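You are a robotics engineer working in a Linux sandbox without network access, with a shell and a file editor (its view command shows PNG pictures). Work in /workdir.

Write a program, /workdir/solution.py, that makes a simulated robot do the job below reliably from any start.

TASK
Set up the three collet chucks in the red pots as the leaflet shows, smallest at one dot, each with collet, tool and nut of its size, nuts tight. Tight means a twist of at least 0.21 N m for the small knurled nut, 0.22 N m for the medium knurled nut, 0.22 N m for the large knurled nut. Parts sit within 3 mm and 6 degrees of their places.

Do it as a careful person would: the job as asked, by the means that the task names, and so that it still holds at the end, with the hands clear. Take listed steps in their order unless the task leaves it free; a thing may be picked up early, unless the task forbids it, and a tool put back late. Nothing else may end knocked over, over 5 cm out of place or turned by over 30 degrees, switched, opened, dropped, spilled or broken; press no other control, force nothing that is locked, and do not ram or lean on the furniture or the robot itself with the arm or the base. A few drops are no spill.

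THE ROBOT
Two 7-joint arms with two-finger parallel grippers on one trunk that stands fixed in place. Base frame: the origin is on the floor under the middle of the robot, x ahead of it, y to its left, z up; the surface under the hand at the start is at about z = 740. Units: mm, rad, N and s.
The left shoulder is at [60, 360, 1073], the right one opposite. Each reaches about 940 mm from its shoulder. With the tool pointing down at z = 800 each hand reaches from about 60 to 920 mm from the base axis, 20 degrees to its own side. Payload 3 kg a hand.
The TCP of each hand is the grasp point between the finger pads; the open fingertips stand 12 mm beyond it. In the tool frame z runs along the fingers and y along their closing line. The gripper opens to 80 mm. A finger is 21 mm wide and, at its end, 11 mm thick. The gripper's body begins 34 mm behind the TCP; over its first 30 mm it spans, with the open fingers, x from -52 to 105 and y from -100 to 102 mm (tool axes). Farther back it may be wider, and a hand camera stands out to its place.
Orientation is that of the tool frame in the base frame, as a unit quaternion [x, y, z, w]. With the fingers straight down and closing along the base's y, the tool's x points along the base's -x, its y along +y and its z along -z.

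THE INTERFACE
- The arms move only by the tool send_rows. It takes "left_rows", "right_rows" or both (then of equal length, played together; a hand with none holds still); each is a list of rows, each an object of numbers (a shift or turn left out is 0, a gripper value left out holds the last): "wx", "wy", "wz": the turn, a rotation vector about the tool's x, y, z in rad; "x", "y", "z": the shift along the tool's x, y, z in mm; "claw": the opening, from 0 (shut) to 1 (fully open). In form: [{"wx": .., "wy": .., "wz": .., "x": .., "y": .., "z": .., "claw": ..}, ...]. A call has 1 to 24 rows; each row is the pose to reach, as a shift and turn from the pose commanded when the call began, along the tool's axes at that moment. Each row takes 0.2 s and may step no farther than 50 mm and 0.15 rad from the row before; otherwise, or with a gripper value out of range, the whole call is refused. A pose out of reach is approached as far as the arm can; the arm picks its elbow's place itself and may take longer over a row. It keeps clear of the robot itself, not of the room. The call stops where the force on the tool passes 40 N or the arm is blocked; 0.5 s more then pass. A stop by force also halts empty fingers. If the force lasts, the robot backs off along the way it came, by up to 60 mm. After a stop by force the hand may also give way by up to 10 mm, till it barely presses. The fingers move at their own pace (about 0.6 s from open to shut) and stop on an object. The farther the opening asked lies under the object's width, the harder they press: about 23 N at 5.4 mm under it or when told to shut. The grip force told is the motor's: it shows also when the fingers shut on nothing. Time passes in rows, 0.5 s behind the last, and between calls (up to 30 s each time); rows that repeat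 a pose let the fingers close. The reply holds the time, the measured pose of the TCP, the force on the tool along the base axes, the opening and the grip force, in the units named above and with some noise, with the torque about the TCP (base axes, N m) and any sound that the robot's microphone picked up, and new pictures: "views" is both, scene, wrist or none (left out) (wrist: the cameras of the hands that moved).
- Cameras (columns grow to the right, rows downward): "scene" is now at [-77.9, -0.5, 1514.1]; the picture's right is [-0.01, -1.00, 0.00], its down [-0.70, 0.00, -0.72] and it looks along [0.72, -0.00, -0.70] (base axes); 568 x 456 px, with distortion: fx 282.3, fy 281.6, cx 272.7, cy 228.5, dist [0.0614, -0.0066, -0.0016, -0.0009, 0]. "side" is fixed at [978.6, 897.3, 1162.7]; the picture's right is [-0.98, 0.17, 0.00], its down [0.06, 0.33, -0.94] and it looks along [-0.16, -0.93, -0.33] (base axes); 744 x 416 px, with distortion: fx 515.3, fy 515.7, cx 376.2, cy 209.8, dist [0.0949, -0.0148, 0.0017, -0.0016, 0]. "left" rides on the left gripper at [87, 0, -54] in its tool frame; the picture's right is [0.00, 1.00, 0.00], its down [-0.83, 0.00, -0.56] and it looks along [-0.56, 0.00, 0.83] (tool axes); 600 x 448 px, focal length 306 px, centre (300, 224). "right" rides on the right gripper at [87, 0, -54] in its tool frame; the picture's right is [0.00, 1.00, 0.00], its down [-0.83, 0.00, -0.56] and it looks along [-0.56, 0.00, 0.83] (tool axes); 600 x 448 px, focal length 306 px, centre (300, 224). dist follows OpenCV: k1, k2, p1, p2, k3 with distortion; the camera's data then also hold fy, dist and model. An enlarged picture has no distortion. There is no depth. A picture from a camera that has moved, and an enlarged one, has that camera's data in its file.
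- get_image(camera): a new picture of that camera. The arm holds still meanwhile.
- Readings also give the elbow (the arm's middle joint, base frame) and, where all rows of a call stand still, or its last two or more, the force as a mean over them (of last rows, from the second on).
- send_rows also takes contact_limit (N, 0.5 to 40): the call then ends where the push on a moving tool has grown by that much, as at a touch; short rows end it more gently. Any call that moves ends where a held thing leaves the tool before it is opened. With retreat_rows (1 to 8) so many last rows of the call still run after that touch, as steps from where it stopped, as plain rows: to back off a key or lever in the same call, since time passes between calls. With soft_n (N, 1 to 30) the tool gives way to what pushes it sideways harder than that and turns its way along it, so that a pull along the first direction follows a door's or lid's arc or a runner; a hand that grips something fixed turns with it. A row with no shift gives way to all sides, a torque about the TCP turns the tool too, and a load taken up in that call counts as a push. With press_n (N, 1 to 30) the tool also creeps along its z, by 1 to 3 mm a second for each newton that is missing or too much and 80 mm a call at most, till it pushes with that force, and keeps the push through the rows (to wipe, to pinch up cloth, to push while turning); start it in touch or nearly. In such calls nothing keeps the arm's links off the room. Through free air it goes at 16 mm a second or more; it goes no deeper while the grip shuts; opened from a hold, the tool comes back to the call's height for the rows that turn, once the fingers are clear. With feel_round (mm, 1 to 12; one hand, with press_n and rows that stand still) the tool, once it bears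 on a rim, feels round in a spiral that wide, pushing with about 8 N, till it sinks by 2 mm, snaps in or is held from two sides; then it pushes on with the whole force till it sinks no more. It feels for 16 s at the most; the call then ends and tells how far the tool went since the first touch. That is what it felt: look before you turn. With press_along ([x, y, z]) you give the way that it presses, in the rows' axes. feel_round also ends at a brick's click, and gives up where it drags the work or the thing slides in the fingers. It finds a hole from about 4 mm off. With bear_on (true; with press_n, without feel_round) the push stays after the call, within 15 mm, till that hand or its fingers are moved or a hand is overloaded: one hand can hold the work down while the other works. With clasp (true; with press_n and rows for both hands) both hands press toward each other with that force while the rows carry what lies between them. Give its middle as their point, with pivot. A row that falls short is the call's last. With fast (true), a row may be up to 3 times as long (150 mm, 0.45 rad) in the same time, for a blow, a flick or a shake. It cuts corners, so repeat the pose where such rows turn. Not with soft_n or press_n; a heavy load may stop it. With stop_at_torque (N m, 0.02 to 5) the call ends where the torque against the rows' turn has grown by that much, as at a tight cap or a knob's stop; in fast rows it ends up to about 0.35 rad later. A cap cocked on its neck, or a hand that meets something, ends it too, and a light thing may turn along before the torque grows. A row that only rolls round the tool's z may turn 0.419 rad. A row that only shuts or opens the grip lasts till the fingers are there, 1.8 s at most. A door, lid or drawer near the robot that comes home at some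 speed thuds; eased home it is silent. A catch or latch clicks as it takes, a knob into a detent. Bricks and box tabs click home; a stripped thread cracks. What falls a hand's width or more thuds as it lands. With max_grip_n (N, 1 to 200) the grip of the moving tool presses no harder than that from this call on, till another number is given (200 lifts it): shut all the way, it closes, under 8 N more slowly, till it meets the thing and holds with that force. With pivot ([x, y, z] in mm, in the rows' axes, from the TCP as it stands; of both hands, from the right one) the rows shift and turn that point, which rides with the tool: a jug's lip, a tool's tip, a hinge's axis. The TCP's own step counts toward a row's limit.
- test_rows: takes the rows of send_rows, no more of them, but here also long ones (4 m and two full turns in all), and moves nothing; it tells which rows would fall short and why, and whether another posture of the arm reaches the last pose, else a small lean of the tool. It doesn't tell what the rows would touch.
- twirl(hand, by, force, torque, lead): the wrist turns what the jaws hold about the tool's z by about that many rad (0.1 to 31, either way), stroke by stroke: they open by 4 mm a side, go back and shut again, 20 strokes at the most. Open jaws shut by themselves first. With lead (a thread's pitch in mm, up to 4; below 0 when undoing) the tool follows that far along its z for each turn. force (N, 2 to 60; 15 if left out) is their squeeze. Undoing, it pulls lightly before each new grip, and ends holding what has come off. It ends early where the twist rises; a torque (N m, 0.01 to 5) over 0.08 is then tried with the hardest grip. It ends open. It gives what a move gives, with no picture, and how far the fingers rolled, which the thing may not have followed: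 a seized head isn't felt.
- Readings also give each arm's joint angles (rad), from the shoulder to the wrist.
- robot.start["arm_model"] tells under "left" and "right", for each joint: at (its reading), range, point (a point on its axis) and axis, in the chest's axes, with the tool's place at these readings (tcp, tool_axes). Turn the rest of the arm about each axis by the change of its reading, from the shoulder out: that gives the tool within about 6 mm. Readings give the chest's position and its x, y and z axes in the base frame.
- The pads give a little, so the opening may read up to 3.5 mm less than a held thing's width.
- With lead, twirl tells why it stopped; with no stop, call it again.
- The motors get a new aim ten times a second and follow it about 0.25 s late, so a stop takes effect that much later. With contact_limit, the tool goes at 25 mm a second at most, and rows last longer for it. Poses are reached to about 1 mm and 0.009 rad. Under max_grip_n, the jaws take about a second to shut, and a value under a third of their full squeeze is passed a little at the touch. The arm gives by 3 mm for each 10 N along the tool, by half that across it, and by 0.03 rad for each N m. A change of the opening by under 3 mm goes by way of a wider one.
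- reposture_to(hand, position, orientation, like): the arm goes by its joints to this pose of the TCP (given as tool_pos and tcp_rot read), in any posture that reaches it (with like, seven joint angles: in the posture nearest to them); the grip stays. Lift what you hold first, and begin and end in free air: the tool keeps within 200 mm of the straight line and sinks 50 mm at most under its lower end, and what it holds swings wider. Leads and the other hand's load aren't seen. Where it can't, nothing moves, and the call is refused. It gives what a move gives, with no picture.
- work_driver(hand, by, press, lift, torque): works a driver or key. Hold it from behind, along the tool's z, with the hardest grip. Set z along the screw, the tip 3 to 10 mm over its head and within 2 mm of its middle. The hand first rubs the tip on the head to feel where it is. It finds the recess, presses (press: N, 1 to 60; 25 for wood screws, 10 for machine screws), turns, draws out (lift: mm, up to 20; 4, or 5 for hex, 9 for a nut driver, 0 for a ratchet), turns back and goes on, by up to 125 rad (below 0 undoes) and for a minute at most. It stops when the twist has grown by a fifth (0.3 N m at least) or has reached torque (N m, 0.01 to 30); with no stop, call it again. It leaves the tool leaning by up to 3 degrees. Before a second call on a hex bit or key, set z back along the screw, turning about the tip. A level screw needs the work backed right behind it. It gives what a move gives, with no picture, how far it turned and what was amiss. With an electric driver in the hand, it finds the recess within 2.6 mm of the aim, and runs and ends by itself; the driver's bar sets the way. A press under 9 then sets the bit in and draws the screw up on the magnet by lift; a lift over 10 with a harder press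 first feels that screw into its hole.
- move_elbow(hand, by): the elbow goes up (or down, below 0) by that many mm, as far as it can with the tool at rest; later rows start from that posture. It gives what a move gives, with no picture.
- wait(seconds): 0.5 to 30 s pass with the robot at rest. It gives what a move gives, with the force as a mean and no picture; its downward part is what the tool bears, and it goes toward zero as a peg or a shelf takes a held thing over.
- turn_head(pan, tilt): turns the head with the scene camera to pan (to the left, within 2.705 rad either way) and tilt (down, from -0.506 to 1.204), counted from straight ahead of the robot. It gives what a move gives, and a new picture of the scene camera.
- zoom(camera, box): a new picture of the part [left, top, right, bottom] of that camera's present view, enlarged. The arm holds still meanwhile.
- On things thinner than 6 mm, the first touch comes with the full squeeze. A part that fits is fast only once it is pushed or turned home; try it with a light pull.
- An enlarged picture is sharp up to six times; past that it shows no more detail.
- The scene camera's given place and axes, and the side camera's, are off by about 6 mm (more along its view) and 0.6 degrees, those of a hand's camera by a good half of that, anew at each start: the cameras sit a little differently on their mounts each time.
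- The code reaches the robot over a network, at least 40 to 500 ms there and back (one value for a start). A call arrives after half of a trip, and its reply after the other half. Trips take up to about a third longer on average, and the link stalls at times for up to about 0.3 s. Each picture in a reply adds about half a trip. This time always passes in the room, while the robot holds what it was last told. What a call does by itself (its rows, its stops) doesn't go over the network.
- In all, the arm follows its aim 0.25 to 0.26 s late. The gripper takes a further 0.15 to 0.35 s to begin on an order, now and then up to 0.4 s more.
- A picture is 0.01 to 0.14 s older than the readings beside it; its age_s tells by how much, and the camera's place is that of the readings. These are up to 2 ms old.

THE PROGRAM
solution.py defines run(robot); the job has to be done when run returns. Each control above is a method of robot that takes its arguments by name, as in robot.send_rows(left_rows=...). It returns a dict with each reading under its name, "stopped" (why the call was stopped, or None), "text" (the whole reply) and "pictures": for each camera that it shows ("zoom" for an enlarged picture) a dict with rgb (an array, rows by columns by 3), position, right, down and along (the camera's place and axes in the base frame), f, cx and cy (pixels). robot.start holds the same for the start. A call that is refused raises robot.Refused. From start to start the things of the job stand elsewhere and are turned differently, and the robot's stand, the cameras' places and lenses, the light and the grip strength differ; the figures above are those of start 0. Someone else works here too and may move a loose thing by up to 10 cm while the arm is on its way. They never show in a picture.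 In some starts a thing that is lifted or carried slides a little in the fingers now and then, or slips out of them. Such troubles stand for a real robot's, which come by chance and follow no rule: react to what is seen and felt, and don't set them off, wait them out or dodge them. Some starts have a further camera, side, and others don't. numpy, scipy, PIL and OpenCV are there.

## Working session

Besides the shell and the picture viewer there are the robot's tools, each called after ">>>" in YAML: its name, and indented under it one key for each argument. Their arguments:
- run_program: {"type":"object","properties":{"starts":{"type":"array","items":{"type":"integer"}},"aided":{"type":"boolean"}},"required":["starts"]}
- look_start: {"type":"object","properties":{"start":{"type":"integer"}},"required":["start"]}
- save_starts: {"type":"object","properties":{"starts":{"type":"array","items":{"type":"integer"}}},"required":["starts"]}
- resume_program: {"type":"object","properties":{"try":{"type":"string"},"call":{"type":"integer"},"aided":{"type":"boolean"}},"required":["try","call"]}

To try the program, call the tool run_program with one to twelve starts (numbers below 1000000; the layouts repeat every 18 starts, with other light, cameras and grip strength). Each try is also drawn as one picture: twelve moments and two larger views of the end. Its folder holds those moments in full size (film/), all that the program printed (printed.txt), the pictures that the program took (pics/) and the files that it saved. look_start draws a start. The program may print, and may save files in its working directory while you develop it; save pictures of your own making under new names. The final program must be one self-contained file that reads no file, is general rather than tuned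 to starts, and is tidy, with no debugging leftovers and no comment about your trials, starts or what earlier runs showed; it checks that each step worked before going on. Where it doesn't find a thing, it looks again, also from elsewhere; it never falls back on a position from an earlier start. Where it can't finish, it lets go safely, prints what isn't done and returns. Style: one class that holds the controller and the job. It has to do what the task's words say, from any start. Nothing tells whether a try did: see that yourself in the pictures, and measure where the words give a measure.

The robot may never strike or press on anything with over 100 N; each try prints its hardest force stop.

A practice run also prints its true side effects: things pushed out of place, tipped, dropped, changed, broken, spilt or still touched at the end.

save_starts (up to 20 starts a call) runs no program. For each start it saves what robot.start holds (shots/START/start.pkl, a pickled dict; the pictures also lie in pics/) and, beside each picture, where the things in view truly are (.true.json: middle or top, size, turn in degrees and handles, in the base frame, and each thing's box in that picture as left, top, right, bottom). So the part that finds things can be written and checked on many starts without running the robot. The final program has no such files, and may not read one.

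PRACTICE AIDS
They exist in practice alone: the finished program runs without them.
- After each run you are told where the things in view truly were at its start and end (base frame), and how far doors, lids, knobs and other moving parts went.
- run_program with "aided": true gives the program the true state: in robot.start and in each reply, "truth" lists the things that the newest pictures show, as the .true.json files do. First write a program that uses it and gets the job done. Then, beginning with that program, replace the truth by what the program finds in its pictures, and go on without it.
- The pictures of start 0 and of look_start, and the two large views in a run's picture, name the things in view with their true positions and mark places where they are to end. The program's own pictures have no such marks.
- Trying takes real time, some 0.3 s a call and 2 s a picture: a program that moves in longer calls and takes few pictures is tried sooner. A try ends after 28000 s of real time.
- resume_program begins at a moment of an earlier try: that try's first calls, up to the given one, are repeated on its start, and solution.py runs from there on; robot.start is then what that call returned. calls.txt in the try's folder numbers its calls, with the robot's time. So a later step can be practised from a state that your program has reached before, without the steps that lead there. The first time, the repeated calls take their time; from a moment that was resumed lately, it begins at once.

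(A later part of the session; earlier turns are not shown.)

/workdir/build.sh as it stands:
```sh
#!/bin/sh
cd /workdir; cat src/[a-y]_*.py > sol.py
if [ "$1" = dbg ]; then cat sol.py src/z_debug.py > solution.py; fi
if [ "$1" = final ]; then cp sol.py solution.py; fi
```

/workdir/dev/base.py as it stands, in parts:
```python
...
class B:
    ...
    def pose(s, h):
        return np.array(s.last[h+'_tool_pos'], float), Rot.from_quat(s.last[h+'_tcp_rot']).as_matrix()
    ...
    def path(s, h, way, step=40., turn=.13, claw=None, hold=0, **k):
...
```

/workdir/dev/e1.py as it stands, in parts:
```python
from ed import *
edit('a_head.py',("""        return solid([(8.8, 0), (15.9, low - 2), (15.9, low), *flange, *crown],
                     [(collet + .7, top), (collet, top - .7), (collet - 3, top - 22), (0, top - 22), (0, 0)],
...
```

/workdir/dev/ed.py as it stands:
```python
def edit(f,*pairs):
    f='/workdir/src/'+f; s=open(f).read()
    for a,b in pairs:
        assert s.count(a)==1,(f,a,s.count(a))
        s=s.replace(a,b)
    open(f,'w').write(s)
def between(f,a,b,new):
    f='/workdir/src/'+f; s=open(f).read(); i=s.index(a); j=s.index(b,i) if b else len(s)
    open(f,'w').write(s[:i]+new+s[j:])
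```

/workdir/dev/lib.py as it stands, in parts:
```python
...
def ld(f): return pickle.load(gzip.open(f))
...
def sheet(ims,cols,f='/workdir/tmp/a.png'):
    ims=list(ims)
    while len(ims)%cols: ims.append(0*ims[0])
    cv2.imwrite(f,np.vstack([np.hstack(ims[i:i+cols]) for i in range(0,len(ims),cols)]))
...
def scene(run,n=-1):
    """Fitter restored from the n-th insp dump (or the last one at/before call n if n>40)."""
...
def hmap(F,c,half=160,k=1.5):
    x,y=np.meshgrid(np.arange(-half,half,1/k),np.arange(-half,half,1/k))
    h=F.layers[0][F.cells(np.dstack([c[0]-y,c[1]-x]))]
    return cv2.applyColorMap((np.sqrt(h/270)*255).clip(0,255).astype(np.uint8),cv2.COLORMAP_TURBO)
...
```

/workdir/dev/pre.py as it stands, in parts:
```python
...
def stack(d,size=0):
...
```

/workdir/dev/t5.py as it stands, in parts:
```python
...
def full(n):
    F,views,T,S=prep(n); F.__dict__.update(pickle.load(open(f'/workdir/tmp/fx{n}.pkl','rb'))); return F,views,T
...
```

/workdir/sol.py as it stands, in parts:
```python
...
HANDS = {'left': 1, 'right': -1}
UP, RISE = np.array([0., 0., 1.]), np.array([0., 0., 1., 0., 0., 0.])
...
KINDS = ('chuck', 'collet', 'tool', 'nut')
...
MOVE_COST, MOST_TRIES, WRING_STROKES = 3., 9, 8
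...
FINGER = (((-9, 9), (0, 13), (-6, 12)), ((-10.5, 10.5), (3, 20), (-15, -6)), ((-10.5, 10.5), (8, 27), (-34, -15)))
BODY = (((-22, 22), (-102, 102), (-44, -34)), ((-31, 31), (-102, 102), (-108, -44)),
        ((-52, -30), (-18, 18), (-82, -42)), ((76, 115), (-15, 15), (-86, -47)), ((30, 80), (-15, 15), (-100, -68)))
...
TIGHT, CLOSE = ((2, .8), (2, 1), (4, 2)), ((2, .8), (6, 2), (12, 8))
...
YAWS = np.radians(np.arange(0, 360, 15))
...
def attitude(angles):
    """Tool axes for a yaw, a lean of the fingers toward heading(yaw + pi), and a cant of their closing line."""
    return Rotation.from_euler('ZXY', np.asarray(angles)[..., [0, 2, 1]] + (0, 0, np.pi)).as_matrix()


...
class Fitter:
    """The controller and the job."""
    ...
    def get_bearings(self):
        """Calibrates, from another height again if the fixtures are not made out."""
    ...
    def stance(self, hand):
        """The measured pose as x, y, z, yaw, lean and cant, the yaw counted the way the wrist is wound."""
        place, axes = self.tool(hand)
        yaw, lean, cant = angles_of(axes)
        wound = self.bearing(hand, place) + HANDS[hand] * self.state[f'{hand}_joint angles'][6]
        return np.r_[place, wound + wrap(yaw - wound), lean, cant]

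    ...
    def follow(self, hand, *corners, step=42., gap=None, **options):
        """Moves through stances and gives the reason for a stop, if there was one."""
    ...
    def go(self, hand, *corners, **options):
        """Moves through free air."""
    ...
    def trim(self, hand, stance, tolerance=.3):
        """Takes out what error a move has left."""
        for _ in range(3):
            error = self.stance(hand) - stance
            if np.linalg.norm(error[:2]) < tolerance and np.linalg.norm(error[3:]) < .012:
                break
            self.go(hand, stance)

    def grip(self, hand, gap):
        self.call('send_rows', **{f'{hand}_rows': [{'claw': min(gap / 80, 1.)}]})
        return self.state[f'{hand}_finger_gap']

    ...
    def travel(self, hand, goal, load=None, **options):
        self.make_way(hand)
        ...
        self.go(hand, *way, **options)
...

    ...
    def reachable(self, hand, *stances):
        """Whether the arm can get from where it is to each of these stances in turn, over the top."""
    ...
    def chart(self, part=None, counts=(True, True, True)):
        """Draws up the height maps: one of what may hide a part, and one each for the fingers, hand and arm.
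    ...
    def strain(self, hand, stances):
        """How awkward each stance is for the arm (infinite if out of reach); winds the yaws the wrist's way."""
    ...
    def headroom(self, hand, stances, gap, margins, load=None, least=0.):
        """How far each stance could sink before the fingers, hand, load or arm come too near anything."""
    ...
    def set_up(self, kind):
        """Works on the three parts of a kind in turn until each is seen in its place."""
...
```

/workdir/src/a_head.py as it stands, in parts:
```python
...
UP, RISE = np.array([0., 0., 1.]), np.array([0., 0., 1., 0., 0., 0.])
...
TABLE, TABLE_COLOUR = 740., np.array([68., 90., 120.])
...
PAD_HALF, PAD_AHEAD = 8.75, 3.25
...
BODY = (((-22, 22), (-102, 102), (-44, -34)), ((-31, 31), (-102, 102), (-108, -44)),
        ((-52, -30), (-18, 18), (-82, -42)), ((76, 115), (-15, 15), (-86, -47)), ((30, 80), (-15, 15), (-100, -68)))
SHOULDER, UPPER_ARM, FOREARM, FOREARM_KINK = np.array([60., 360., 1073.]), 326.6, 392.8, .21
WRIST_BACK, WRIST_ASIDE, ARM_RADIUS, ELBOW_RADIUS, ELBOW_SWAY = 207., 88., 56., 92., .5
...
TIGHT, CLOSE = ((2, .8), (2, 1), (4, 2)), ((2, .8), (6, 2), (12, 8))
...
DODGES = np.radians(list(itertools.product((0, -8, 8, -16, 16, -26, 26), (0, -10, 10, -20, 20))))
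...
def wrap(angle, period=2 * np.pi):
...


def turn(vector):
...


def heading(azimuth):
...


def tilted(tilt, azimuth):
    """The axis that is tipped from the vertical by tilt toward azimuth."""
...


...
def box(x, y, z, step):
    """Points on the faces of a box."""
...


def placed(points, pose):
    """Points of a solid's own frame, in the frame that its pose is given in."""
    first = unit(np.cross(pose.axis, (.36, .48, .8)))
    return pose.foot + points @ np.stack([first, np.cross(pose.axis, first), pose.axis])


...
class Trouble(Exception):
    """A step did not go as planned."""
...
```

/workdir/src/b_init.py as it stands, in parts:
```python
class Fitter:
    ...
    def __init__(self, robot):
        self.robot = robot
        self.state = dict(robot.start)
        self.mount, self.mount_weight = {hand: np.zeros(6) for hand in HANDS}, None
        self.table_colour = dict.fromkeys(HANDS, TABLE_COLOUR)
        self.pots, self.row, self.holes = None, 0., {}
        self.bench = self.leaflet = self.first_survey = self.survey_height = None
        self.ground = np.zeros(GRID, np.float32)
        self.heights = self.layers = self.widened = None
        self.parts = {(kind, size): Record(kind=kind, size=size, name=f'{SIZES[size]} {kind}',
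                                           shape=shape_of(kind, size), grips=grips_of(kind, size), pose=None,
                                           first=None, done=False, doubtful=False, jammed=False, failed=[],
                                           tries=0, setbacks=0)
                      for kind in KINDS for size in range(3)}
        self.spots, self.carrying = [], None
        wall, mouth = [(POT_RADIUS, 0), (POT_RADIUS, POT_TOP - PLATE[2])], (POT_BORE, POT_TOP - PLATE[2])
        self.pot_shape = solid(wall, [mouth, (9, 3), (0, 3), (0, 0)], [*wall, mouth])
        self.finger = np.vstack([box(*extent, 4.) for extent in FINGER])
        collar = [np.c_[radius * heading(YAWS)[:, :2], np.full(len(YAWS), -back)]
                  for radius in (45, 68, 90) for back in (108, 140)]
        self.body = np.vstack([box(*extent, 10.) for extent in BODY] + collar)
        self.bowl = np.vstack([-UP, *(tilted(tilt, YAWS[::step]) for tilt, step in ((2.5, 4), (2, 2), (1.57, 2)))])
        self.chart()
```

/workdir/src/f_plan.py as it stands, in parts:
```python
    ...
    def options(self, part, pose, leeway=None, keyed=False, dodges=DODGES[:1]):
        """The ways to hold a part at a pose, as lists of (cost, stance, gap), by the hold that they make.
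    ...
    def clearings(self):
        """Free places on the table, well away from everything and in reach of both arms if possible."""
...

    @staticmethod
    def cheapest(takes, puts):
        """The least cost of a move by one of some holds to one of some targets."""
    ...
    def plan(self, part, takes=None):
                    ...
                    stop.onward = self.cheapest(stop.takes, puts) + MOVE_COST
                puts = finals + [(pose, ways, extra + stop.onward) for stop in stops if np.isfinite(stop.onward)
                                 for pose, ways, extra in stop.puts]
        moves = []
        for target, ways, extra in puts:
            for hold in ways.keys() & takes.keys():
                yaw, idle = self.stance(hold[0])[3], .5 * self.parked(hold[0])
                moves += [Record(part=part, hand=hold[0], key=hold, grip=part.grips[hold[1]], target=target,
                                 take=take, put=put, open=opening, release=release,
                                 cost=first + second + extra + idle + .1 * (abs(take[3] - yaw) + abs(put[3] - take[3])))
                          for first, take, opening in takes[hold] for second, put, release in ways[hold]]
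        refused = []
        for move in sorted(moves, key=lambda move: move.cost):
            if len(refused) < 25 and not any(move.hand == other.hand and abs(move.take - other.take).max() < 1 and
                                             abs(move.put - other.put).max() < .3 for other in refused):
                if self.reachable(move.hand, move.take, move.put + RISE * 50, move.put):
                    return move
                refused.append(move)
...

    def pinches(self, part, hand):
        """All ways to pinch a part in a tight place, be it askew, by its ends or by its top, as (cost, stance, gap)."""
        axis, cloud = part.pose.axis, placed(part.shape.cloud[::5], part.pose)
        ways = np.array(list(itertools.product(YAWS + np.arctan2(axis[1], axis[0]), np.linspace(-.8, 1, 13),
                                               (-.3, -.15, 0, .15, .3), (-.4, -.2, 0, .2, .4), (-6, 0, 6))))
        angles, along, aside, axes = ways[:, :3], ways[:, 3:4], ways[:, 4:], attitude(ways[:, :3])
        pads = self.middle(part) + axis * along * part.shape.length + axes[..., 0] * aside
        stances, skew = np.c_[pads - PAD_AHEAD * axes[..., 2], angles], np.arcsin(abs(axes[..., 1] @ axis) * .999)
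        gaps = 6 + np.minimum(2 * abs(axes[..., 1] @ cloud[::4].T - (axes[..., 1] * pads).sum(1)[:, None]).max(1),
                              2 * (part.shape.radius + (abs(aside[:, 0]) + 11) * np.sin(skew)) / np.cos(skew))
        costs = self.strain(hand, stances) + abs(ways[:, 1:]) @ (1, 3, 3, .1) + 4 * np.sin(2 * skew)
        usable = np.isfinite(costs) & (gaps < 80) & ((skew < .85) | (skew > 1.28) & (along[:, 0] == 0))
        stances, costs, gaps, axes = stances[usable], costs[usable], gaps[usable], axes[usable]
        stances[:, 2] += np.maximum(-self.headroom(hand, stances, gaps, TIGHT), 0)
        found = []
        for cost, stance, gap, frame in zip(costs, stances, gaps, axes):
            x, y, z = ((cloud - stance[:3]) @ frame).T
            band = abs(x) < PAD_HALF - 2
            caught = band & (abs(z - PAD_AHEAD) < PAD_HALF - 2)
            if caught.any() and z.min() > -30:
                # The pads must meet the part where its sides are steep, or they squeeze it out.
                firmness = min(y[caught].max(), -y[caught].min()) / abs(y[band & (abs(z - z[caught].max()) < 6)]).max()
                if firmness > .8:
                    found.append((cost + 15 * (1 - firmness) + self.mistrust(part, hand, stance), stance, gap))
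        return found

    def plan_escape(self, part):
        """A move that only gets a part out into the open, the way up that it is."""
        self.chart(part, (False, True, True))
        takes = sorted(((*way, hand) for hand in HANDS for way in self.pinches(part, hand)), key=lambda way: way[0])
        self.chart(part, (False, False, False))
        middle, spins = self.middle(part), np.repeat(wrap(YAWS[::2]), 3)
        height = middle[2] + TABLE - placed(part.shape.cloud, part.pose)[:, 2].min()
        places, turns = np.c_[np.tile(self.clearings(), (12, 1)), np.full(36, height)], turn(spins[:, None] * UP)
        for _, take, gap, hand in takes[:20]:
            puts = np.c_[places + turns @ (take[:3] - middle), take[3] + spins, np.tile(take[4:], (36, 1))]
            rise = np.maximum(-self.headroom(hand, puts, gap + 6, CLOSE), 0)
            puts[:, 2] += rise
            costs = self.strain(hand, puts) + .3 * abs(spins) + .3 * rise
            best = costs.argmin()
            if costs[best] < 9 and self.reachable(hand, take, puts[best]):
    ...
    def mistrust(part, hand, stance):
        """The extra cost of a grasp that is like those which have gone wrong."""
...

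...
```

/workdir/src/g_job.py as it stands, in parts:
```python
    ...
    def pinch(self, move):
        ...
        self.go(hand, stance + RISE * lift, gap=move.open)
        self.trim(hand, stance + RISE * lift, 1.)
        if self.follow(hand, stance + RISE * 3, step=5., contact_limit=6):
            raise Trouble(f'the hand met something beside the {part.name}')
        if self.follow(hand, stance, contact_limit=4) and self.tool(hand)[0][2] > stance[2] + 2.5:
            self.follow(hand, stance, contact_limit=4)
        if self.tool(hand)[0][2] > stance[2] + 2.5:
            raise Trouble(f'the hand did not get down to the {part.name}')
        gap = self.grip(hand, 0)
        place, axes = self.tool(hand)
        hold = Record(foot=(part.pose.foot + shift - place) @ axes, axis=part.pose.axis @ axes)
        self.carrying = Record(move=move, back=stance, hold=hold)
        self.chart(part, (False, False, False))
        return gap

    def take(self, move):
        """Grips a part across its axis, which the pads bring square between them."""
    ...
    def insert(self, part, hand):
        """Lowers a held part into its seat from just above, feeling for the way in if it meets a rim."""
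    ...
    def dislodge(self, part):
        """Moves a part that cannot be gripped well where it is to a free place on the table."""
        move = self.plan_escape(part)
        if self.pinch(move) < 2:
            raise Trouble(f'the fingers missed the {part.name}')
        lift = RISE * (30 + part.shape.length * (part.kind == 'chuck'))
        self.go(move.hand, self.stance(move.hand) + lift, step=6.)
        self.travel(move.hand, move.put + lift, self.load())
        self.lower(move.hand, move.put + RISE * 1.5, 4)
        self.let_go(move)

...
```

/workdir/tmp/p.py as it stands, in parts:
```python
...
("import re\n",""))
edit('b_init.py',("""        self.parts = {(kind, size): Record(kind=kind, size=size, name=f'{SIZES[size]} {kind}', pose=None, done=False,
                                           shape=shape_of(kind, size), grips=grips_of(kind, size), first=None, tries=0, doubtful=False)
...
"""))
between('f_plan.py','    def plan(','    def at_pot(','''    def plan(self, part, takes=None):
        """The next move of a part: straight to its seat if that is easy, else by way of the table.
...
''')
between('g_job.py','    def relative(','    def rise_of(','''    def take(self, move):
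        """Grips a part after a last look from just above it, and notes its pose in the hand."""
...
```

View /workdir/tmp/a.png

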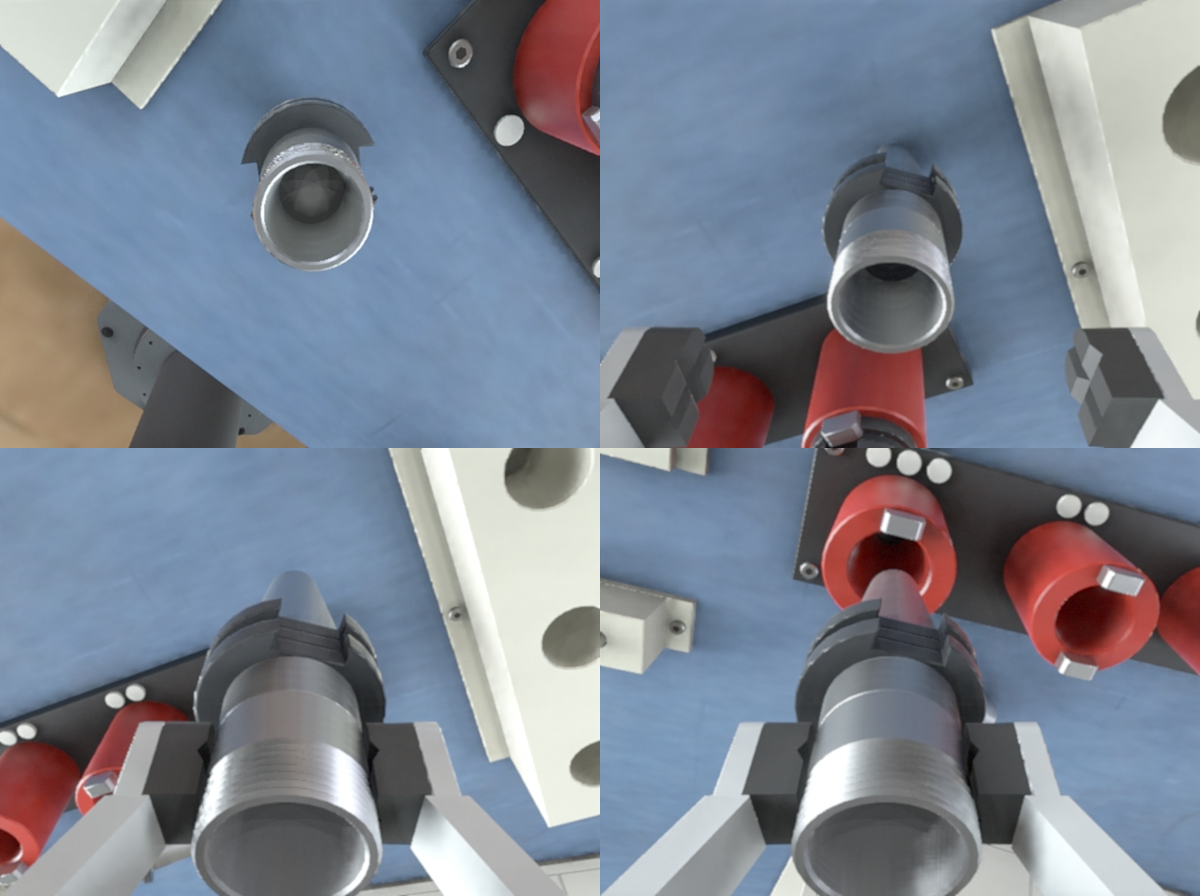

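```bash
cd /workdir/dev && cat > x2.py <<'EOF'
from lib import *
ims=[]
for f in sys.argv[1:]:
    for h,p,g in ld(glob.glob('/workdir/runs/'+f+'*.gz')[0])['shots']:
        ims.append((255*(cv2.resize(np.ascontiguousarray(p['rgb'][...,::-1]),(480,358))/255.)**.7).astype(np.uint8))
sheet(ims,2)
EOF
python3 x2.py 029_start46/d0575 029_start46/d0618; cd ..; python3 -c "
import cv2,numpy as np
a=cv2.imread('tmp/a.png'); b=cv2.imread('runs/029_start46/film/08_1127s.png'); print(b.shape)
h,w=b.shape[:2]; b=cv2.resize(b[int(h*.25):int(h*.65),int(w*.25):int(w*.65)],(716*w//h,716),interpolation=cv2.INTER_CUBIC)
cv2.imwrite('tmp/a.png',np.hstack([a,b]))"
```

```text
(400, 640, 3)
```

View /workdir/tmp/a.png

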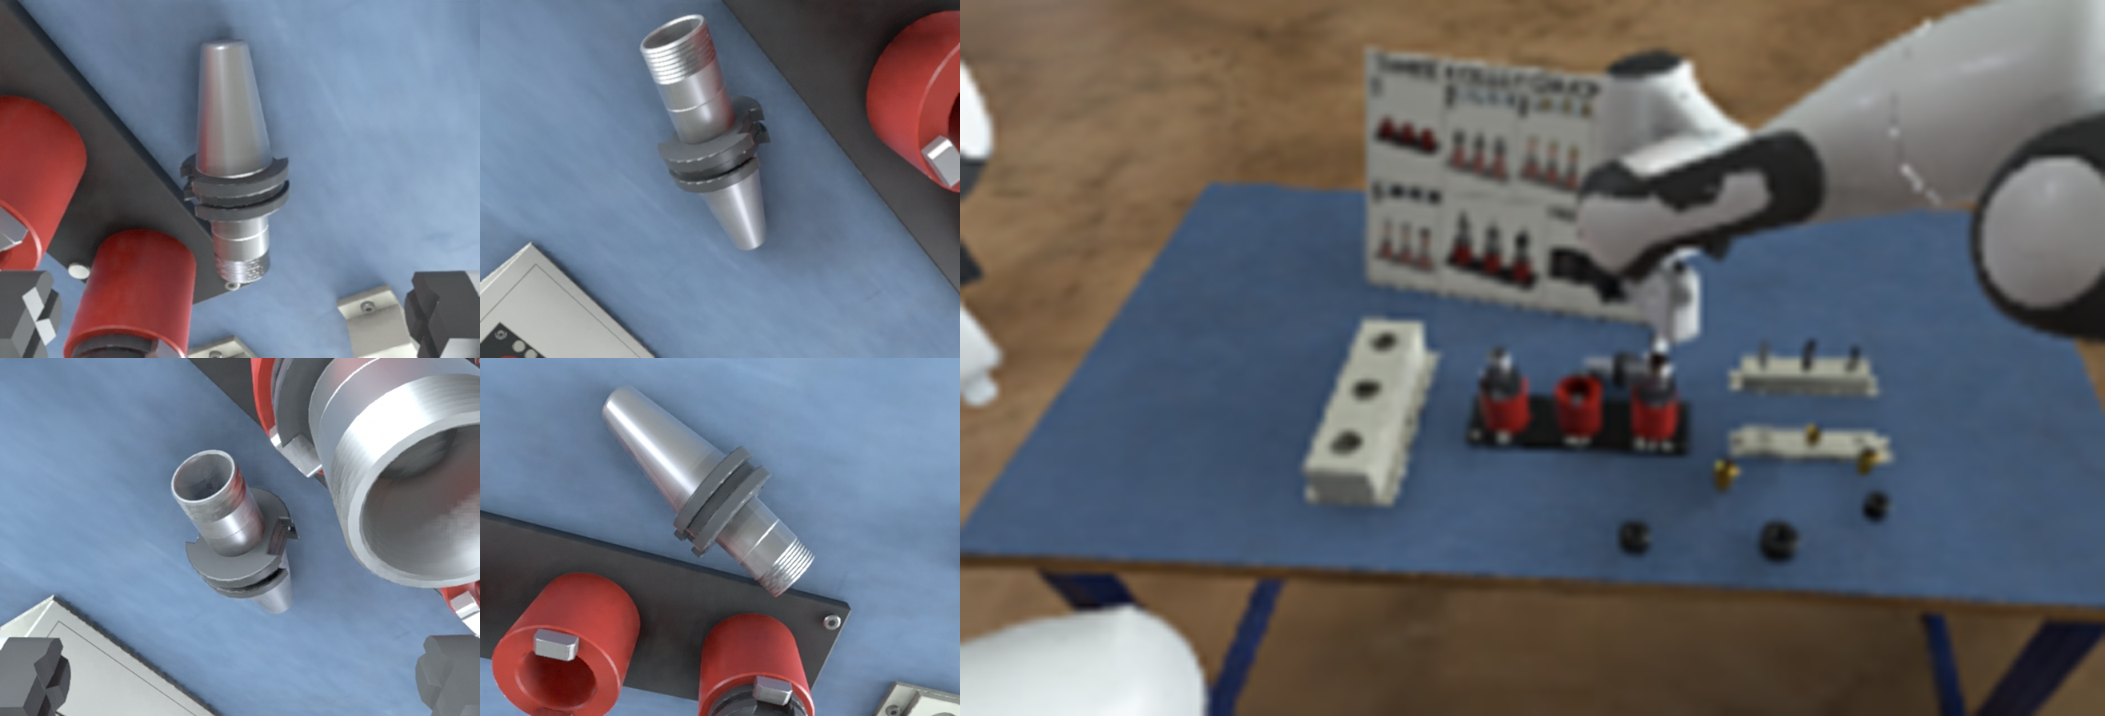

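```bash
cd /workdir && ./build.sh && cat > dev/e20.py <<'EOF'

def run(robot):
    np.set_printoptions(linewidth=200,suppress=True,precision=2)
    F=Fitter(robot); F.ground[:]=110; F.ground[:,(810-150)//2:]=265; F.chart()
    for h in HANDS: F.follow(h,F.stance(h)+RISE*max(1080-F.stance(h)[2],0))
    h='right'
    for nm,st,gap in (('tips over medium pot',[620,100,825,1.13,0,0],2),('case 3',[699.5,47,800,1.13,-.2,0],52),('case 3, body over large pot',[699.5,-33,800,1.13,-.2,0],52),('case 3, body between pots',[699.5,12,800,1.13,-.2,0],52),('case 3 free',[560,100,800,0,-.2,0],52)):
        st=np.array(st,float); F.strain(h,st[None]); up=st.copy(); up[2]=900
        F.travel(h,up,gap=gap); F.trim(h,up,1.)
        r=F.follow(h,st,step=5.,contact_limit=6)
        print(nm,F.stance(h),bool(r),F.state[h+'_contact_force'],F.state[h+'_moment'])
        if r:
            F.follow(h,F.stance(h)-RISE*2,step=1.); print('   2 mm on',F.stance(h),F.state[h+'_contact_force'],F.state[h+'_moment'])
        F.follow(h,up)
EOF
cat sol.py dev/e20.py > solution.py
```

```text
(no output)
```

>>> run_program:
  starts: [46]
  aided: true

```text
start 46: the program ran to its end; ended at 66 s after 26 calls; force stops 0; side effects: none; picture: runs/030_start46/film.png
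truly, at the start (base frame, mm): small collet chuck middle [665.0, 245.0, 791.0], turned -51.0 degrees; small gold collet middle [600.0, -180.0, 759.0], turned -90.0 degrees; black twist drill middle [710.0, -236.0, 778.0], turned -90.0 degrees; medium collet chuck middle [722.0, 106.0, 791.0], turned 53.0 degrees; medium gold collet middle [569.0, -241.0, 756.0], turned -18.0 degrees; silver edge finder middle [710.0, -124.0, 780.0], turned -50.0 degrees; large collet chuck middle [519.0, 242.0, 791.0], turned -124.0 degrees; large gold collet middle [535.0, -74.0, 757.0], turned 174.0 degrees; grey spot drill middle [710.0, -180.0, 781.0], turned -10.0 degrees; small knurled nut middle [507.0, -245.0, 751.0], turned 172.0 degrees; medium knurled nut middle [448.0, 24.0, 751.0], turned 92.0 degrees; large knurled nut middle [453.0, -133.0, 751.0], turned -5.0 degrees; leaflet middle [940.0, 209.0, 873.0], turned -99.0 degrees
truly, at the end (base frame, mm): small collet chuck middle [665.0, 245.0, 791.0], turned -51.0 degrees; small gold collet middle [600.0, -180.0, 759.0], turned -90.0 degrees; black twist drill middle [710.0, -236.0, 778.0], turned -90.0 degrees; medium collet chuck middle [722.0, 106.0, 791.0], turned 53.0 degrees; medium gold collet middle [569.0, -241.0, 756.0], turned -18.0 degrees; silver edge finder middle [710.0, -124.0, 780.0], turned -50.0 degrees; large collet chuck middle [519.0, 242.0, 791.0], turned -124.0 degrees; large gold collet middle [535.0, -74.0, 757.0], turned 174.0 degrees; grey spot drill middle [710.0, -180.0, 781.0], turned -10.0 degrees; small knurled nut middle [507.0, -245.0, 751.0], turned 172.0 degrees; medium knurled nut middle [448.0, 24.0, 751.0], turned 92.0 degrees; large knurled nut middle [453.0, -133.0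, 751.0], turned -5.0 degrees; leaflet middle [940.0, 209.0, 873.0], turned -99.0 degrees
tips over medium pot [619.1  100.3  823.9    1.13  -0.     0.  ] False [-0.2, -0.3, 0.5] [-0.01, 0.0, 0.04]
case 3 [700.6   47.2  800.4    1.13  -0.2   -0.  ] False [0.7, 0.3, -0.2] [-0.05, 0.04, 0.0]
case 3, body over large pot [698.8  -32.9  799.6    1.14  -0.2   -0.  ] False [0.6, 0.7, -0.5] [-0.02, -0.01, -0.03]
case 3, body between pots [700.2   11.4  800.9    1.13  -0.21   0.  ] False [0.3, -0.1, 0.0] [-0.01, 0.02, 0.0]
case 3 free [558.6  100.7  801.1   -0.    -0.2    0.01] False [0.1, -0.2, 0.2] [0.01, -0.01, 0.0]
```

```bash
cd /workdir/dev && export OMP_NUM_THREADS=1 OPENBLAS_NUM_THREADS=1; cat > x1.py <<'EOF'
from lib import *
C=np.array([[690,26.2,802.8,-2.05,-.19,-.13,37],[689.8,24.7,791.6,1.09,.19,.14,37],[699.5,47,817.9,1.13,-.2,0,52],[689.1,24,807.2,.74,-.07,.13,46],[688.6,27.1,797,1.08,.19,.14,37],[689.6,24.7,803.7,-2.06,-.19,-.14,37],[701.6,53.8,817.6,-2.02,.25,0,52],[689.4,25.7,789.9,1.08,.19,.14,37]])
G=np.stack(np.meshgrid(np.arange(560,840,3.),np.arange(-120,170,3.),np.arange(770,930,3.)),-1).reshape(-1,3)
D=[]
for c in C:
    L=(G-c[:3])@attitude(c[3:6]); d=[]
    bs=[np.array(b,float) for b in BODY]
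    for b in FINGER:
        b=np.array(b,float); b[1]+=c[6]/2; b2=b.copy(); b2[1]=-b[1][::-1]; bs+=[b,b2]
    for b in bs:
        q=np.maximum(b[:,0]-L,L-b[:,1]); d.append(np.linalg.norm(np.maximum(q,0),axis=1)+np.minimum(q.max(1),0))
    D.append(np.min(d,0))
D=np.array(D); e=abs(D).max(0); got=[]
for i in np.argsort(e)[:3000]:
    if all(np.linalg.norm(G[i]-g)>20 for g in got): got.append(G[i]); print(G[i],D[:,i].round())
    if len(got)>8: break
EOF
timeout 300 python3 x1.py; cd ..; grep -n "^60[3-6] \|^58[1-3] " runs/029_start46/log.txt | sed 's/  */ /g' | cut -c1-330
```

```text
[617.  90. 863.] [-1.  2. -1.  2. -1.  0. -1.  1.]
[773. -33. 884.] [ 1.  1. -1. -1.  1. -2.  0.  1.]
[659.  57. 830.] [-1. -0. -2. -2. -1. -0.  2. -2.]
[716.  63. 866.] [-2. -0. -1.  0. -1. -2.  1. -1.]
[674.  84. 869.] [ 1.  0.  1.  2. -1.  2. -2. -1.]
[641.  99. 866.] [ 0. -0.  1. -2. -2.  1.  1. -2.]
[668.  -6. 875.] [-1.  2. -0. -1. -0. -2.  0.  1.]
[629.  36. 869.] [-1. -0. -2.  1.  1. -2.  2.  1.]
[665.  18. 854.] [ 0. -3.  2. -2. -2.  1. -1. -2.]
320:581 1066 send_rows left 1 [688.6 25.1 816.8 1.09 0.19 0.14] [-0.8, 0.3, 0.3] 36.9 0.0 [0.48, 0.909, -0.042, 1.319, 0.244, 1.066, 1.421] [327.1, 223.4, 1205.1] 
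321:582 1069 send_rows left 8 6 [689.8 24.7 791.6 1.09 0.19 0.14] [1.2, 0.4, -0.6] 36.9 0.1 [0.475, 0.962, -0.035, 1.292, 0.25, 1.047, 1.408] [337.5, 224.1, 1187.3] stopped in row 8 (left hand): the force on the tool changed by as much as was asked; the commanded pose now lies on the row's line, as far along as the tool got
322:583 1070 send_rows left 4 [687.4 24.1 850.7 1.09 0.19 0.14] [-1.5, 0.3, 0.0] 36.9 0.1 [0.482, 0.852, -0.044, 1.332, 0.241, 1.115, 1.428] [321.4, 227.3, 1218.8] 
333:603 1111 send_rows right 1 [698.3 48.2 825. 1.13 -0.2 -0. ] [0.0, 0.3, -0.3] 51.9 0.0 [0.354, 0.902, 0.255, 1.422, -0.131, 0.675, -0.536] [330.9, -236.0, 1205.8] 
334:604 1112 send_rows right 1 [699.4 47.2 826.1 1.13 -0.2 -0. ] [0.2, -0.8, -0.3] 51.9 0.0 [0.351, 0.902, 0.255, 1.421, -0.129, 0.677, -0.538] [330.9, -236.0, 1205.8] 
335:605 1114 send_rows right 10 6 [699.5 47. 817.9 1.13 -0.2 0. ] [1.2, 1.0, 0.4] 51.9 0.0 [0.354, 0.918, 0.253, 1.412, -0.131, 0.674, -0.538] [333.9, -238.7, 1201.4] stopped in row 4 (right hand): the force on the tool changed by as much as was asked; the commanded pose now lies on the row's line, as far along as the tool got
336:606 1116 send_rows right 4 [699.3 47.4 876.9 1.13 -0.2 0. ] [0.2, 0.2, -0.5] 51.9 0.1 [0.34, 0.813, 0.271, 1.436, -0.119, 0.75, -0.536] [321.4, -244.7, 1231.9] 
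```

```bash
cd /workdir && cat > dev/e21.py <<'EOF'

def run(robot):
    np.set_printoptions(linewidth=200,suppress=True,precision=1)
    F=Fitter(robot); F.get_bearings()
    half=F.pots[1][0]>600
    for p in F.parts.values():
        if p.size!=1: p.tries=MOST_TRIES
    for kind in KINDS[:3]:
        try: F.set_up(kind)
        except Trouble: pass
    tool=F.parts['tool',1]; assert tool.done
    tip=tool.pose.foot+tool.pose.axis*70; print('tip',tip)
    F.chart(tool,(True,False,False)); h='right'; out=open('probe.txt','w',1)
    P=[(x,y) for y in (0,25,40,55,70,85,100,112) for x in ((-85,-70,-58,-50,-43,-36,-29,-22) if half else (22,29,36,43,52,64,80,100,120)) if np.hypot(x,y)>45 and np.hypot(x,y*.9)<135]
    P+=[(-43,-55),(-29,-85),(0,100),(0,-100),(0,107),(0,-107)] if half else [(43,-55),(29,-85),(80,-25),(100,-25)]
    for x,y in P:
        A=np.c_[YAWS,0*YAWS,0*YAWS]; S=np.c_[tip-attitude(A)@(x,y,0),A]; c=F.strain(h,S)
        low=np.maximum(S[:,2]-F.headroom(h,S,2.,CLOSE),tip[2]-135)
        i=np.argmin(low*.2+c+abs(S[:,3]-F.stance(h)[3])); st=S[i]; st[2]=tip[2]-22
        up=st+RISE*45; cur=F.stance(h); cur[2]=max(cur[2],up[2])
        try:
            F.go(h,cur,up,gap=2); F.go(h,st); F.trim(h,st,.7)
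        except Trouble as e: print(x,y,e,file=out); continue
        st[2]=low[i]; r=F.follow(h,st,step=5.,contact_limit=3); pl,ax=F.tool(h)
        print(x,y,'hit' if r else 'free',(tip-pl)@ax,F.state[h+'_contact_force'],file=out)
        F.follow(h,up)
EOF
cat sol.py dev/e21.py > solution.py
```

```text
(no output)
```

>>> run_program:
  starts: [38,50]
  aided: true

```text
start 38: the program ran to its end; ended at 931 s after 639 calls; force stops 0; side effects: none; picture: runs/031_start38/film.png
truly, at the start (base frame, mm): small collet chuck middle [678.0, 59.0, 791.0], turned -129.0 degrees; small gold collet middle [680.0, -213.0, 754.0], turned -170.0 degrees; black twist drill middle [710.0, -386.0, 778.0], turned -90.0 degrees; medium collet chuck middle [797.0, -6.0, 791.0], turned 160.0 degrees; medium gold collet middle [559.0, -421.0, 756.0], turned -137.0 degrees; silver edge finder middle [710.0, -274.0, 780.0], turned -50.0 degrees; large collet chuck middle [480.0, 98.0, 791.0], turned -58.0 degrees; large gold collet middle [503.0, -123.0, 757.0], turned 98.0 degrees; grey spot drill middle [710.0, -330.0, 781.0], turned -10.0 degrees; small knurled nut middle [444.0, -410.0, 751.0], turned 75.0 degrees; medium knurled nut middle [508.0, -192.0, 751.0], turned -56.0 degrees; large knurled nut middle [467.0, -327.0, 751.0], turned -162.0 degrees
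truly, at the end (base frame, mm): small collet chuck middle [678.0, 59.0, 791.0], turned -129.0 degrees; small gold collet middle [680.0, -213.0, 754.0], turned -170.0 degrees; black twist drill middle [710.0, -386.0, 778.0], turned -90.0 degrees; medium collet chuck middle [621.0, -50.0, 805.0], turned -90.0 degrees; medium gold collet middle [620.0, -50.0, 850.0], turned -135.0 degrees; silver edge finder middle [620.0, -50.0, 869.0], turned -60.0 degrees; large collet chuck middle [480.0, 98.0, 791.0], turned -58.0 degrees; large gold collet middle [435.0, -174.0, 757.0], turned 97.0 degrees; grey spot drill middle [710.0, -330.0, 781.0], turned -10.0 degrees; small knurled nut middle [444.0, -410.0, 751.0], turned 75.0 degrees; medium knurled nut middle [508.0, -192.0, 751.0], turned -56.0 degrees; large knurled nut middle [467.0, -327.0, 751.0], turned -162.0 degrees; leaflet middle [947.0, -163.0, 873.0], turned -88.0 degrees
tip [620.1 -50.6 904. ]

start 50: the program ran to its end; ended at 908 s after 664 calls; force stops 0; side effects: none; picture: runs/031_start50/film.png
truly, at the start (base frame, mm): small collet chuck middle [627.0, 83.0, 791.0], turned -65.0 degrees; small gold collet middle [581.0, -311.0, 754.0], turned 78.0 degrees; black twist drill middle [660.0, -386.0, 778.0], turned -90.0 degrees; medium collet chuck middle [691.0, 9.0, 791.0], turned 16.0 degrees; medium gold collet middle [484.0, -373.0, 756.0], turned -67.0 degrees; silver edge finder middle [660.0, -274.0, 780.0], turned -50.0 degrees; large collet chuck middle [450.0, 20.0, 791.0], turned -91.0 degrees; large gold collet middle [678.0, -175.0, 757.0], turned 91.0 degrees; grey spot drill middle [660.0, -330.0, 781.0], turned -10.0 degrees; small knurled nut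 middle [395.0, -473.0, 751.0], turned -17.0 degrees; medium knurled nut middle [391.0, -104.0, 751.0], turned -153.0 degrees; large knurled nut middle [391.0, -317.0, 751.0], turned 49.0 degrees; leaflet middle [883.0, 37.0, 873.0], turned -94.0 degrees
truly, at the end (base frame, mm): small collet chuck middle [627.0, 83.0, 791.0], turned -65.0 degrees; small gold collet middle [581.0, -311.0, 754.0], turned 78.0 degrees; black twist drill middle [660.0, -386.0, 778.0], turned -90.0 degrees; medium collet chuck middle [570.0, -50.0, 805.0], turned 90.0 degrees; medium gold collet middle [570.0, -50.0, 850.0], turned -60.0 degrees; silver edge finder middle [570.0, -50.0, 869.0], turned -47.0 degrees; large collet chuck middle [450.0, 20.0, 791.0], turned -91.0 degrees; large gold collet middle [678.0, -175.0, 757.0], turned 91.0 degrees; grey spot drill middle [660.0, -330.0, 781.0], turned -10.0 degrees; small knurled nut middle [395.0, -473.0, 751.0], turned -17.0 degrees; medium knurled nut middle [391.0, -104.0, 751.0], turned -153.0 degrees; large knurled nut middle [391.0, -317.0, 751.0], turned 49.0 degrees; leaflet middle [883.0, 37.0, 873.0], turned -94.0 degrees
tip [569.9 -50.7 904. ]
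```

```bash
cd /workdir && python3 - <<'EOF'
import re
T={}
for s in (38,50):
    for l in open(f'runs/031_start{s}/probe.txt'):
        w=l.replace('[',' ').replace(']',' ').split()
        T[int(w[0]),int(w[1])]=(f'{-float(w[5]):.0f}'+('' if w[2]=='hit' else '+')) if w[2] in('hit','free') else 'err'
xs=sorted({k[0] for k in T}); print('y\\x ',*[f'{x:>5}' for x in xs])
for y in sorted({k[1] for k in T}): print(f'{y:>4}',*[f'{T.get((x,y),""):>5}' for x in xs])
EOF
```

```text
y\x    -85   -70   -58   -50   -43   -36   -29   -22     0    22    29    36    43    52    64    80   100   120
-107                                                   70+                                                      
-100                                                    34                                                      
 -85                                        34                      34                                          
 -55                            55                                              54                              
 -25                                                                                             82+   82+      
   0  134+   89+   77+    45                                                          79    74    58    59   82+
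  25  136+  122+   78+   76+    64                                              58    90   83+   84+   83+   83+
  40  135+  123+    95    59    49    42    32    29          30    34    44    60    74   121  128+  129+  130+
  55  135+  134+    90    61    45    36    30    27          28    32    38    51    67   109  136+  134+  136+
  70  135+  136+    92    60    52    40    32    29          30    34    43    51    90   134  136+  134+      
  85  136+  134+   108    90    62    43    34    34          34    34    55    68   100  135+  134+  134+      
 100  135+  135+  125+  116+   81+   70+    34    34    34    34    34   69+   80+   118  136+  134+  134+      
 107                                                    63                                                      
 112  133+  134+  127+   118   78+   80+   69+   69+         69+   70+   78+    88  124+  135+  135+            
```

```bash
cd /workdir; cat > /tmp/t3.py <<'EOF'
import sys; sys.path.insert(0,'dev')
from ed import edit, between
edit('a_head.py',
("""((76, 115), (-15, 15), (-86, -47)), ((30, 80), (-15, 15), (-100, -68)))
""","""((60, 110), (-15, 15), (-86, -50)), ((30, 80), (-15, 15), (-100, -68)))
BULGE_AT, BULGE_RADIUS = np.array([0., 56., -68.5]), 46.
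"""),
("""def placed(points, pose):""",'''def ball(radius, count):
    """Points spread evenly over a sphere."""
    return radius * tilted(np.arccos(np.linspace(-1, 1, count))[:, None], np.arange(count) * 2.4)


def placed(points, pose):'''))
edit('b_init.py',
("""        self.body = np.vstack([box(*extent, 10.) for extent in BODY] + collar)
""","""        bulges = [BULGE_AT * (1, side, 1) + ball(BULGE_RADIUS, 260) for side in (-1, 1)]
        body = np.vstack([box(*extent, 10.) for extent in BODY] + collar + bulges)
        self.body = body[np.linalg.norm(abs(body) - abs(BULGE_AT), axis=1) > BULGE_RADIUS - 1]
"""))
between('f_plan.py',"    def pinches(self","    @staticmethod\n    def mistrust",'''    def pinches(self, part, hand):
        """All ways to pinch a part in a tight place: askew, by its top, or by its ends.

        For its ends the fingers may come down beside it and then sidle up as far as there is room.
        """
        axis, cloud = part.pose.axis, placed(part.shape.cloud[::5], part.pose)
        ways = np.array(list(itertools.product(YAWS + np.arctan2(axis[1], axis[0]), np.linspace(-.8, 1.15, 14),
                                               (-.3, -.15, 0, .15, .3), (-.4, -.2, 0, .2, .4), range(-18, 19, 6))))
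        angles, along, aside, axes = ways[:, :3], ways[:, 3], ways[:, 4], attitude(ways[:, :3])
        skew = np.arcsin(abs(axes[..., 1] @ axis) * .999)
        by_ends = (skew > 1.28) & (along == 0)
        across = aside[:, None] * np.where(by_ends[:, None], heading(angles[:, 0]), axes[..., 0])
        pads, sidles = self.middle(part) + np.outer(along, axis) * part.shape.length + across, -across * by_ends[:, None]
        stances = np.c_[pads - PAD_AHEAD * axes[..., 2], angles]
        gaps = 6 + np.minimum(2 * abs(axes[..., 1] @ cloud[::4].T - (axes[..., 1] * pads).sum(1)[:, None]).max(1),
                              2 * (part.shape.radius + (abs(aside) + 11) * np.sin(skew)) / np.cos(skew))
        costs = self.strain(hand, stances) + abs(ways[:, 1:]) @ (1, 3, 3, .1) + 4 * np.sin(2 * skew)
        usable = np.flatnonzero(np.isfinite(costs) & (gaps < 80) & (by_ends | (skew < .85) & (abs(aside) < 7)))
        stances[usable, 2] += np.maximum(-self.headroom(hand, stances[usable], gaps[usable], TIGHT), 0)
        found = []
        for i in usable:
            x, y, z = ((cloud - stances[i, :3] - sidles[i]) @ axes[i]).T
            band = abs(x) < PAD_HALF - 2
            caught = band & (abs(z - PAD_AHEAD) < PAD_HALF - 2)
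            if caught.any() and z.min() > -30:
                # The pads must meet the part where its sides are steep, or they squeeze it out.
                firmness = min(y[caught].max(), -y[caught].min()) / abs(y[band & (abs(z - z[caught].max()) < 6)]).max()
                if firmness > .8:
                    found.append(Record(part=part, hand=hand, take=stances[i], sidle=sidles[i], open=gaps[i],
                                        cost=costs[i] + 15 * (1 - firmness) + self.mistrust(part, hand, stances[i])))
        return found

    def plan_escape(self, part):
        """A move that only gets a part out into the open, the way up that it is."""
        self.chart(part, (False, True, True))
        moves = sorted((move for hand in HANDS for move in self.pinches(part, hand)), key=lambda move: move.cost)
        self.chart(part, (False, False, False))
        middle, spins = self.middle(part), np.repeat(wrap(YAWS[::2]), 3)
        height = middle[2] + TABLE - placed(part.shape.cloud, part.pose)[:, 2].min()
        places, turns = np.c_[np.tile(self.clearings(), (12, 1)), np.full(36, height)], turn(spins[:, None] * UP)
        for move in moves[:20]:
            take, move.release = move.take, move.open + 6
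            puts = np.c_[places + turns @ (take[:3] + move.sidle - middle), take[3] + spins, np.tile(take[4:], (36, 1))]
            rise = np.maximum(-self.headroom(move.hand, puts, move.release, CLOSE), 0)
            puts[:, 2] += rise
            costs = self.strain(move.hand, puts) + .3 * abs(spins) + .3 * rise
            best = costs.argmin()
            if costs[best] < 9 and self.reachable(move.hand, take, puts[best]):
                move.put, move.target = puts[best], Record(foot=places[best] + turns[best] @ (part.pose.foot - middle),
                                                           axis=turns[best] @ part.pose.axis)
                return move
        raise Trouble(f'no way was found to grip the {part.name}')

''')
edit('f_plan.py',
("""take=take, put=put, open=opening, release=release,
""","""take=take, sidle=np.zeros(3), put=put, open=opening, release=release,
"""))
edit('g_job.py',
("""        gap = self.grip(hand, 0)
        place, axes""","""        if move.sidle.any():
            self.follow(hand, self.stance(hand) + np.r_[move.sidle, 0, 0, 0], step=1., contact_limit=3)
        gap = self.grip(hand, 0)
        place, axes"""),
("""        self.go(move.hand, self.stance(move.hand) + lift, step=6.)
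""","""        self.go(move.hand, move.take + RISE, move.take + lift, step=6.)
"""))
EOF
python3 /tmp/t3.py && ./build.sh && python3 dev/lint.py; cat > dev/w2.py <<'EOF'
from lib import *
ims=[]
for spec in sys.argv[1:]:
    run,n,kind,size=spec.split(':'); F,d=scene(run,int(n)); p=F.parts[kind,int(size)]
    p.pose=d['fits'][0] if d['keys']==[(kind,int(size))] and d['fits'][0] else p.pose
    if not p.pose: print(spec,'no pose'); continue
    if not hasattr(p.pose,'slots'): p.pose.slots=None
    F.spots=[s for s in F.spots if not all(F.parts[s.kind,k].pose for k in range(3))]; F.chart(); ims.append(hmap(F,F.middle(p),140,1.1)); F.chart(p,(False,True,True))
    t=F.options(p,p.pose,dodges=DODGES); print(spec,F.middle(p),p.pose.axis,sum(map(len,t.values())))
    t0=time.time()
    for h in HANDS:
        P=sorted(F.pinches(p,h),key=lambda x:x.cost); print('  ',h,len(P),[(round(float(m.cost),1),m.take,m.sidle,round(float(m.open))) for m in P[:1]],round(time.time()-t0,1))
sheet(ims,4)
EOF
grep FAILED runs/02[67]*/printed.txt | cut -c6-120; cd dev; export OMP_NUM_THREADS=1 OPENBLAS_NUM_THREADS=1; timeout 500 python3 w2.py 029_start41:1224:tool:0 029_start41:1345:tool:1 029_start43:1731:tool:0 029_start43:1731:tool:1 029_start38:1440:tool:2 029_start50:1446:tool:2 029_start46:600:chuck:1
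```

```text
long 1320 121 pads, sidles = self.middle(part) + np.outer(along, axis) * part.shape.
unused local read_dots view
unused local find_fixtures view
UNDEFINED follow step
UNDEFINED follow gap
1692 lines
027_start1/printed.txt:[1080 1412s] FAILED medium collet [846.0, -108.0, 750.0] 82
027_start1/printed.txt:[1555 2073s] FAILED small tool [687.0, -157.0, 744.0] 90
027_start1/printed.txt:[2313 3162s] FAILED large nut [526.0, -56.0, 751.0] 180
027_start11/printed.txt:[651 991s] FAILED medium chuck [556.0, 92.0, 771.0] 63
027_start11/printed.txt:[1677 2512s] FAILED small tool [616.0, 121.0, 744.0] 90
027_start14/printed.txt:[1399 2168s] FAILED medium tool [769.0, -143.0, 745.0] 90
027_start14/printed.txt:[1661 2570s] FAILED large nut [570.0, -140.0, 865.0] 0
027_start3/printed.txt:[1684 2577s] FAILED small nut [604.0, -52.0, 761.0] 0
027_start6/printed.txt:[1638 2524s] FAILED small tool [675.0, -120.0, 744.0] 90
027_start6/printed.txt:[1638 2524s] FAILED medium tool [709.0, -83.0, 745.0] 90
029_start41:1224:tool:0 [666.66 228.44 743.9 ] [0.8  0.59 0.  ] 0
   left 0 [] 1.8
   right 0 [] 2.2
029_start41:1345:tool:1 [789.6   48.76 747.38] [-0.16  0.99 -0.05] 0
   left 1 [(3.7, array([771.19,  45.78, 754.35,   0.16,  -0.2 ,   0.  ]), array([17.77,  2.87,  0.  ]), 76)] 0.8
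   right 0 [] 1.3
029_start43:1731:tool:0 [842.94  13.99 743.9 ] [0.04 1.   0.  ] 0
   left 5 [(6.8, array([829.39,  14.57, 755.65,  -0.04,  -0.5 ,   0.  ]), array([11.99, -0.51,  0.  ]), 72)] 0.3
   right 0 [] 0.5
029_start43:1731:tool:1 [612.93 -37.28 756.3 ] [-0.85  0.53  0.  ] 0
   left 0 [] 1.4
   right 0 [] 3.2
029_start38:1440:tool:2 [ 845.07 -177.48  747.42] [-0.04  1.   -0.03] 0
   left 0 [] 0.3
   right 7 [(3.4, array([ 831.97, -178.07,  755.16,    0.04,   -0.35,    0.  ]), array([11.99,  0.54,  0.  ]), 78)] 1.0
029_start50:1446:tool:2 [ 561.66 -193.06  745.9 ] [-1.    0.03  0.  ] 0
   left 0 [] 1.2
   right 15 [(2.8, array([ 561.38, -201.15,  759.32,   -1.6 ,    0.7 ,    0.  ]), array([ 0.2,  6. , -0. ]), 78)] 3.1
029_start46:600:chuck:1 [699.02  47.69 764.14] [-0.41 -0.87  0.27] 103
   left 474 [(0.6, array([704.87,  59.43, 770.65,  -2.01,   0.25,  -0.15]), array([0., 0., 0.]), 53)] 1.6
   right 64 [(2.3, array([698.95,  47.54, 779.31,   1.13,  -0.05,   0.  ]), array([0., 0., 0.]), 52)] 2.5
```

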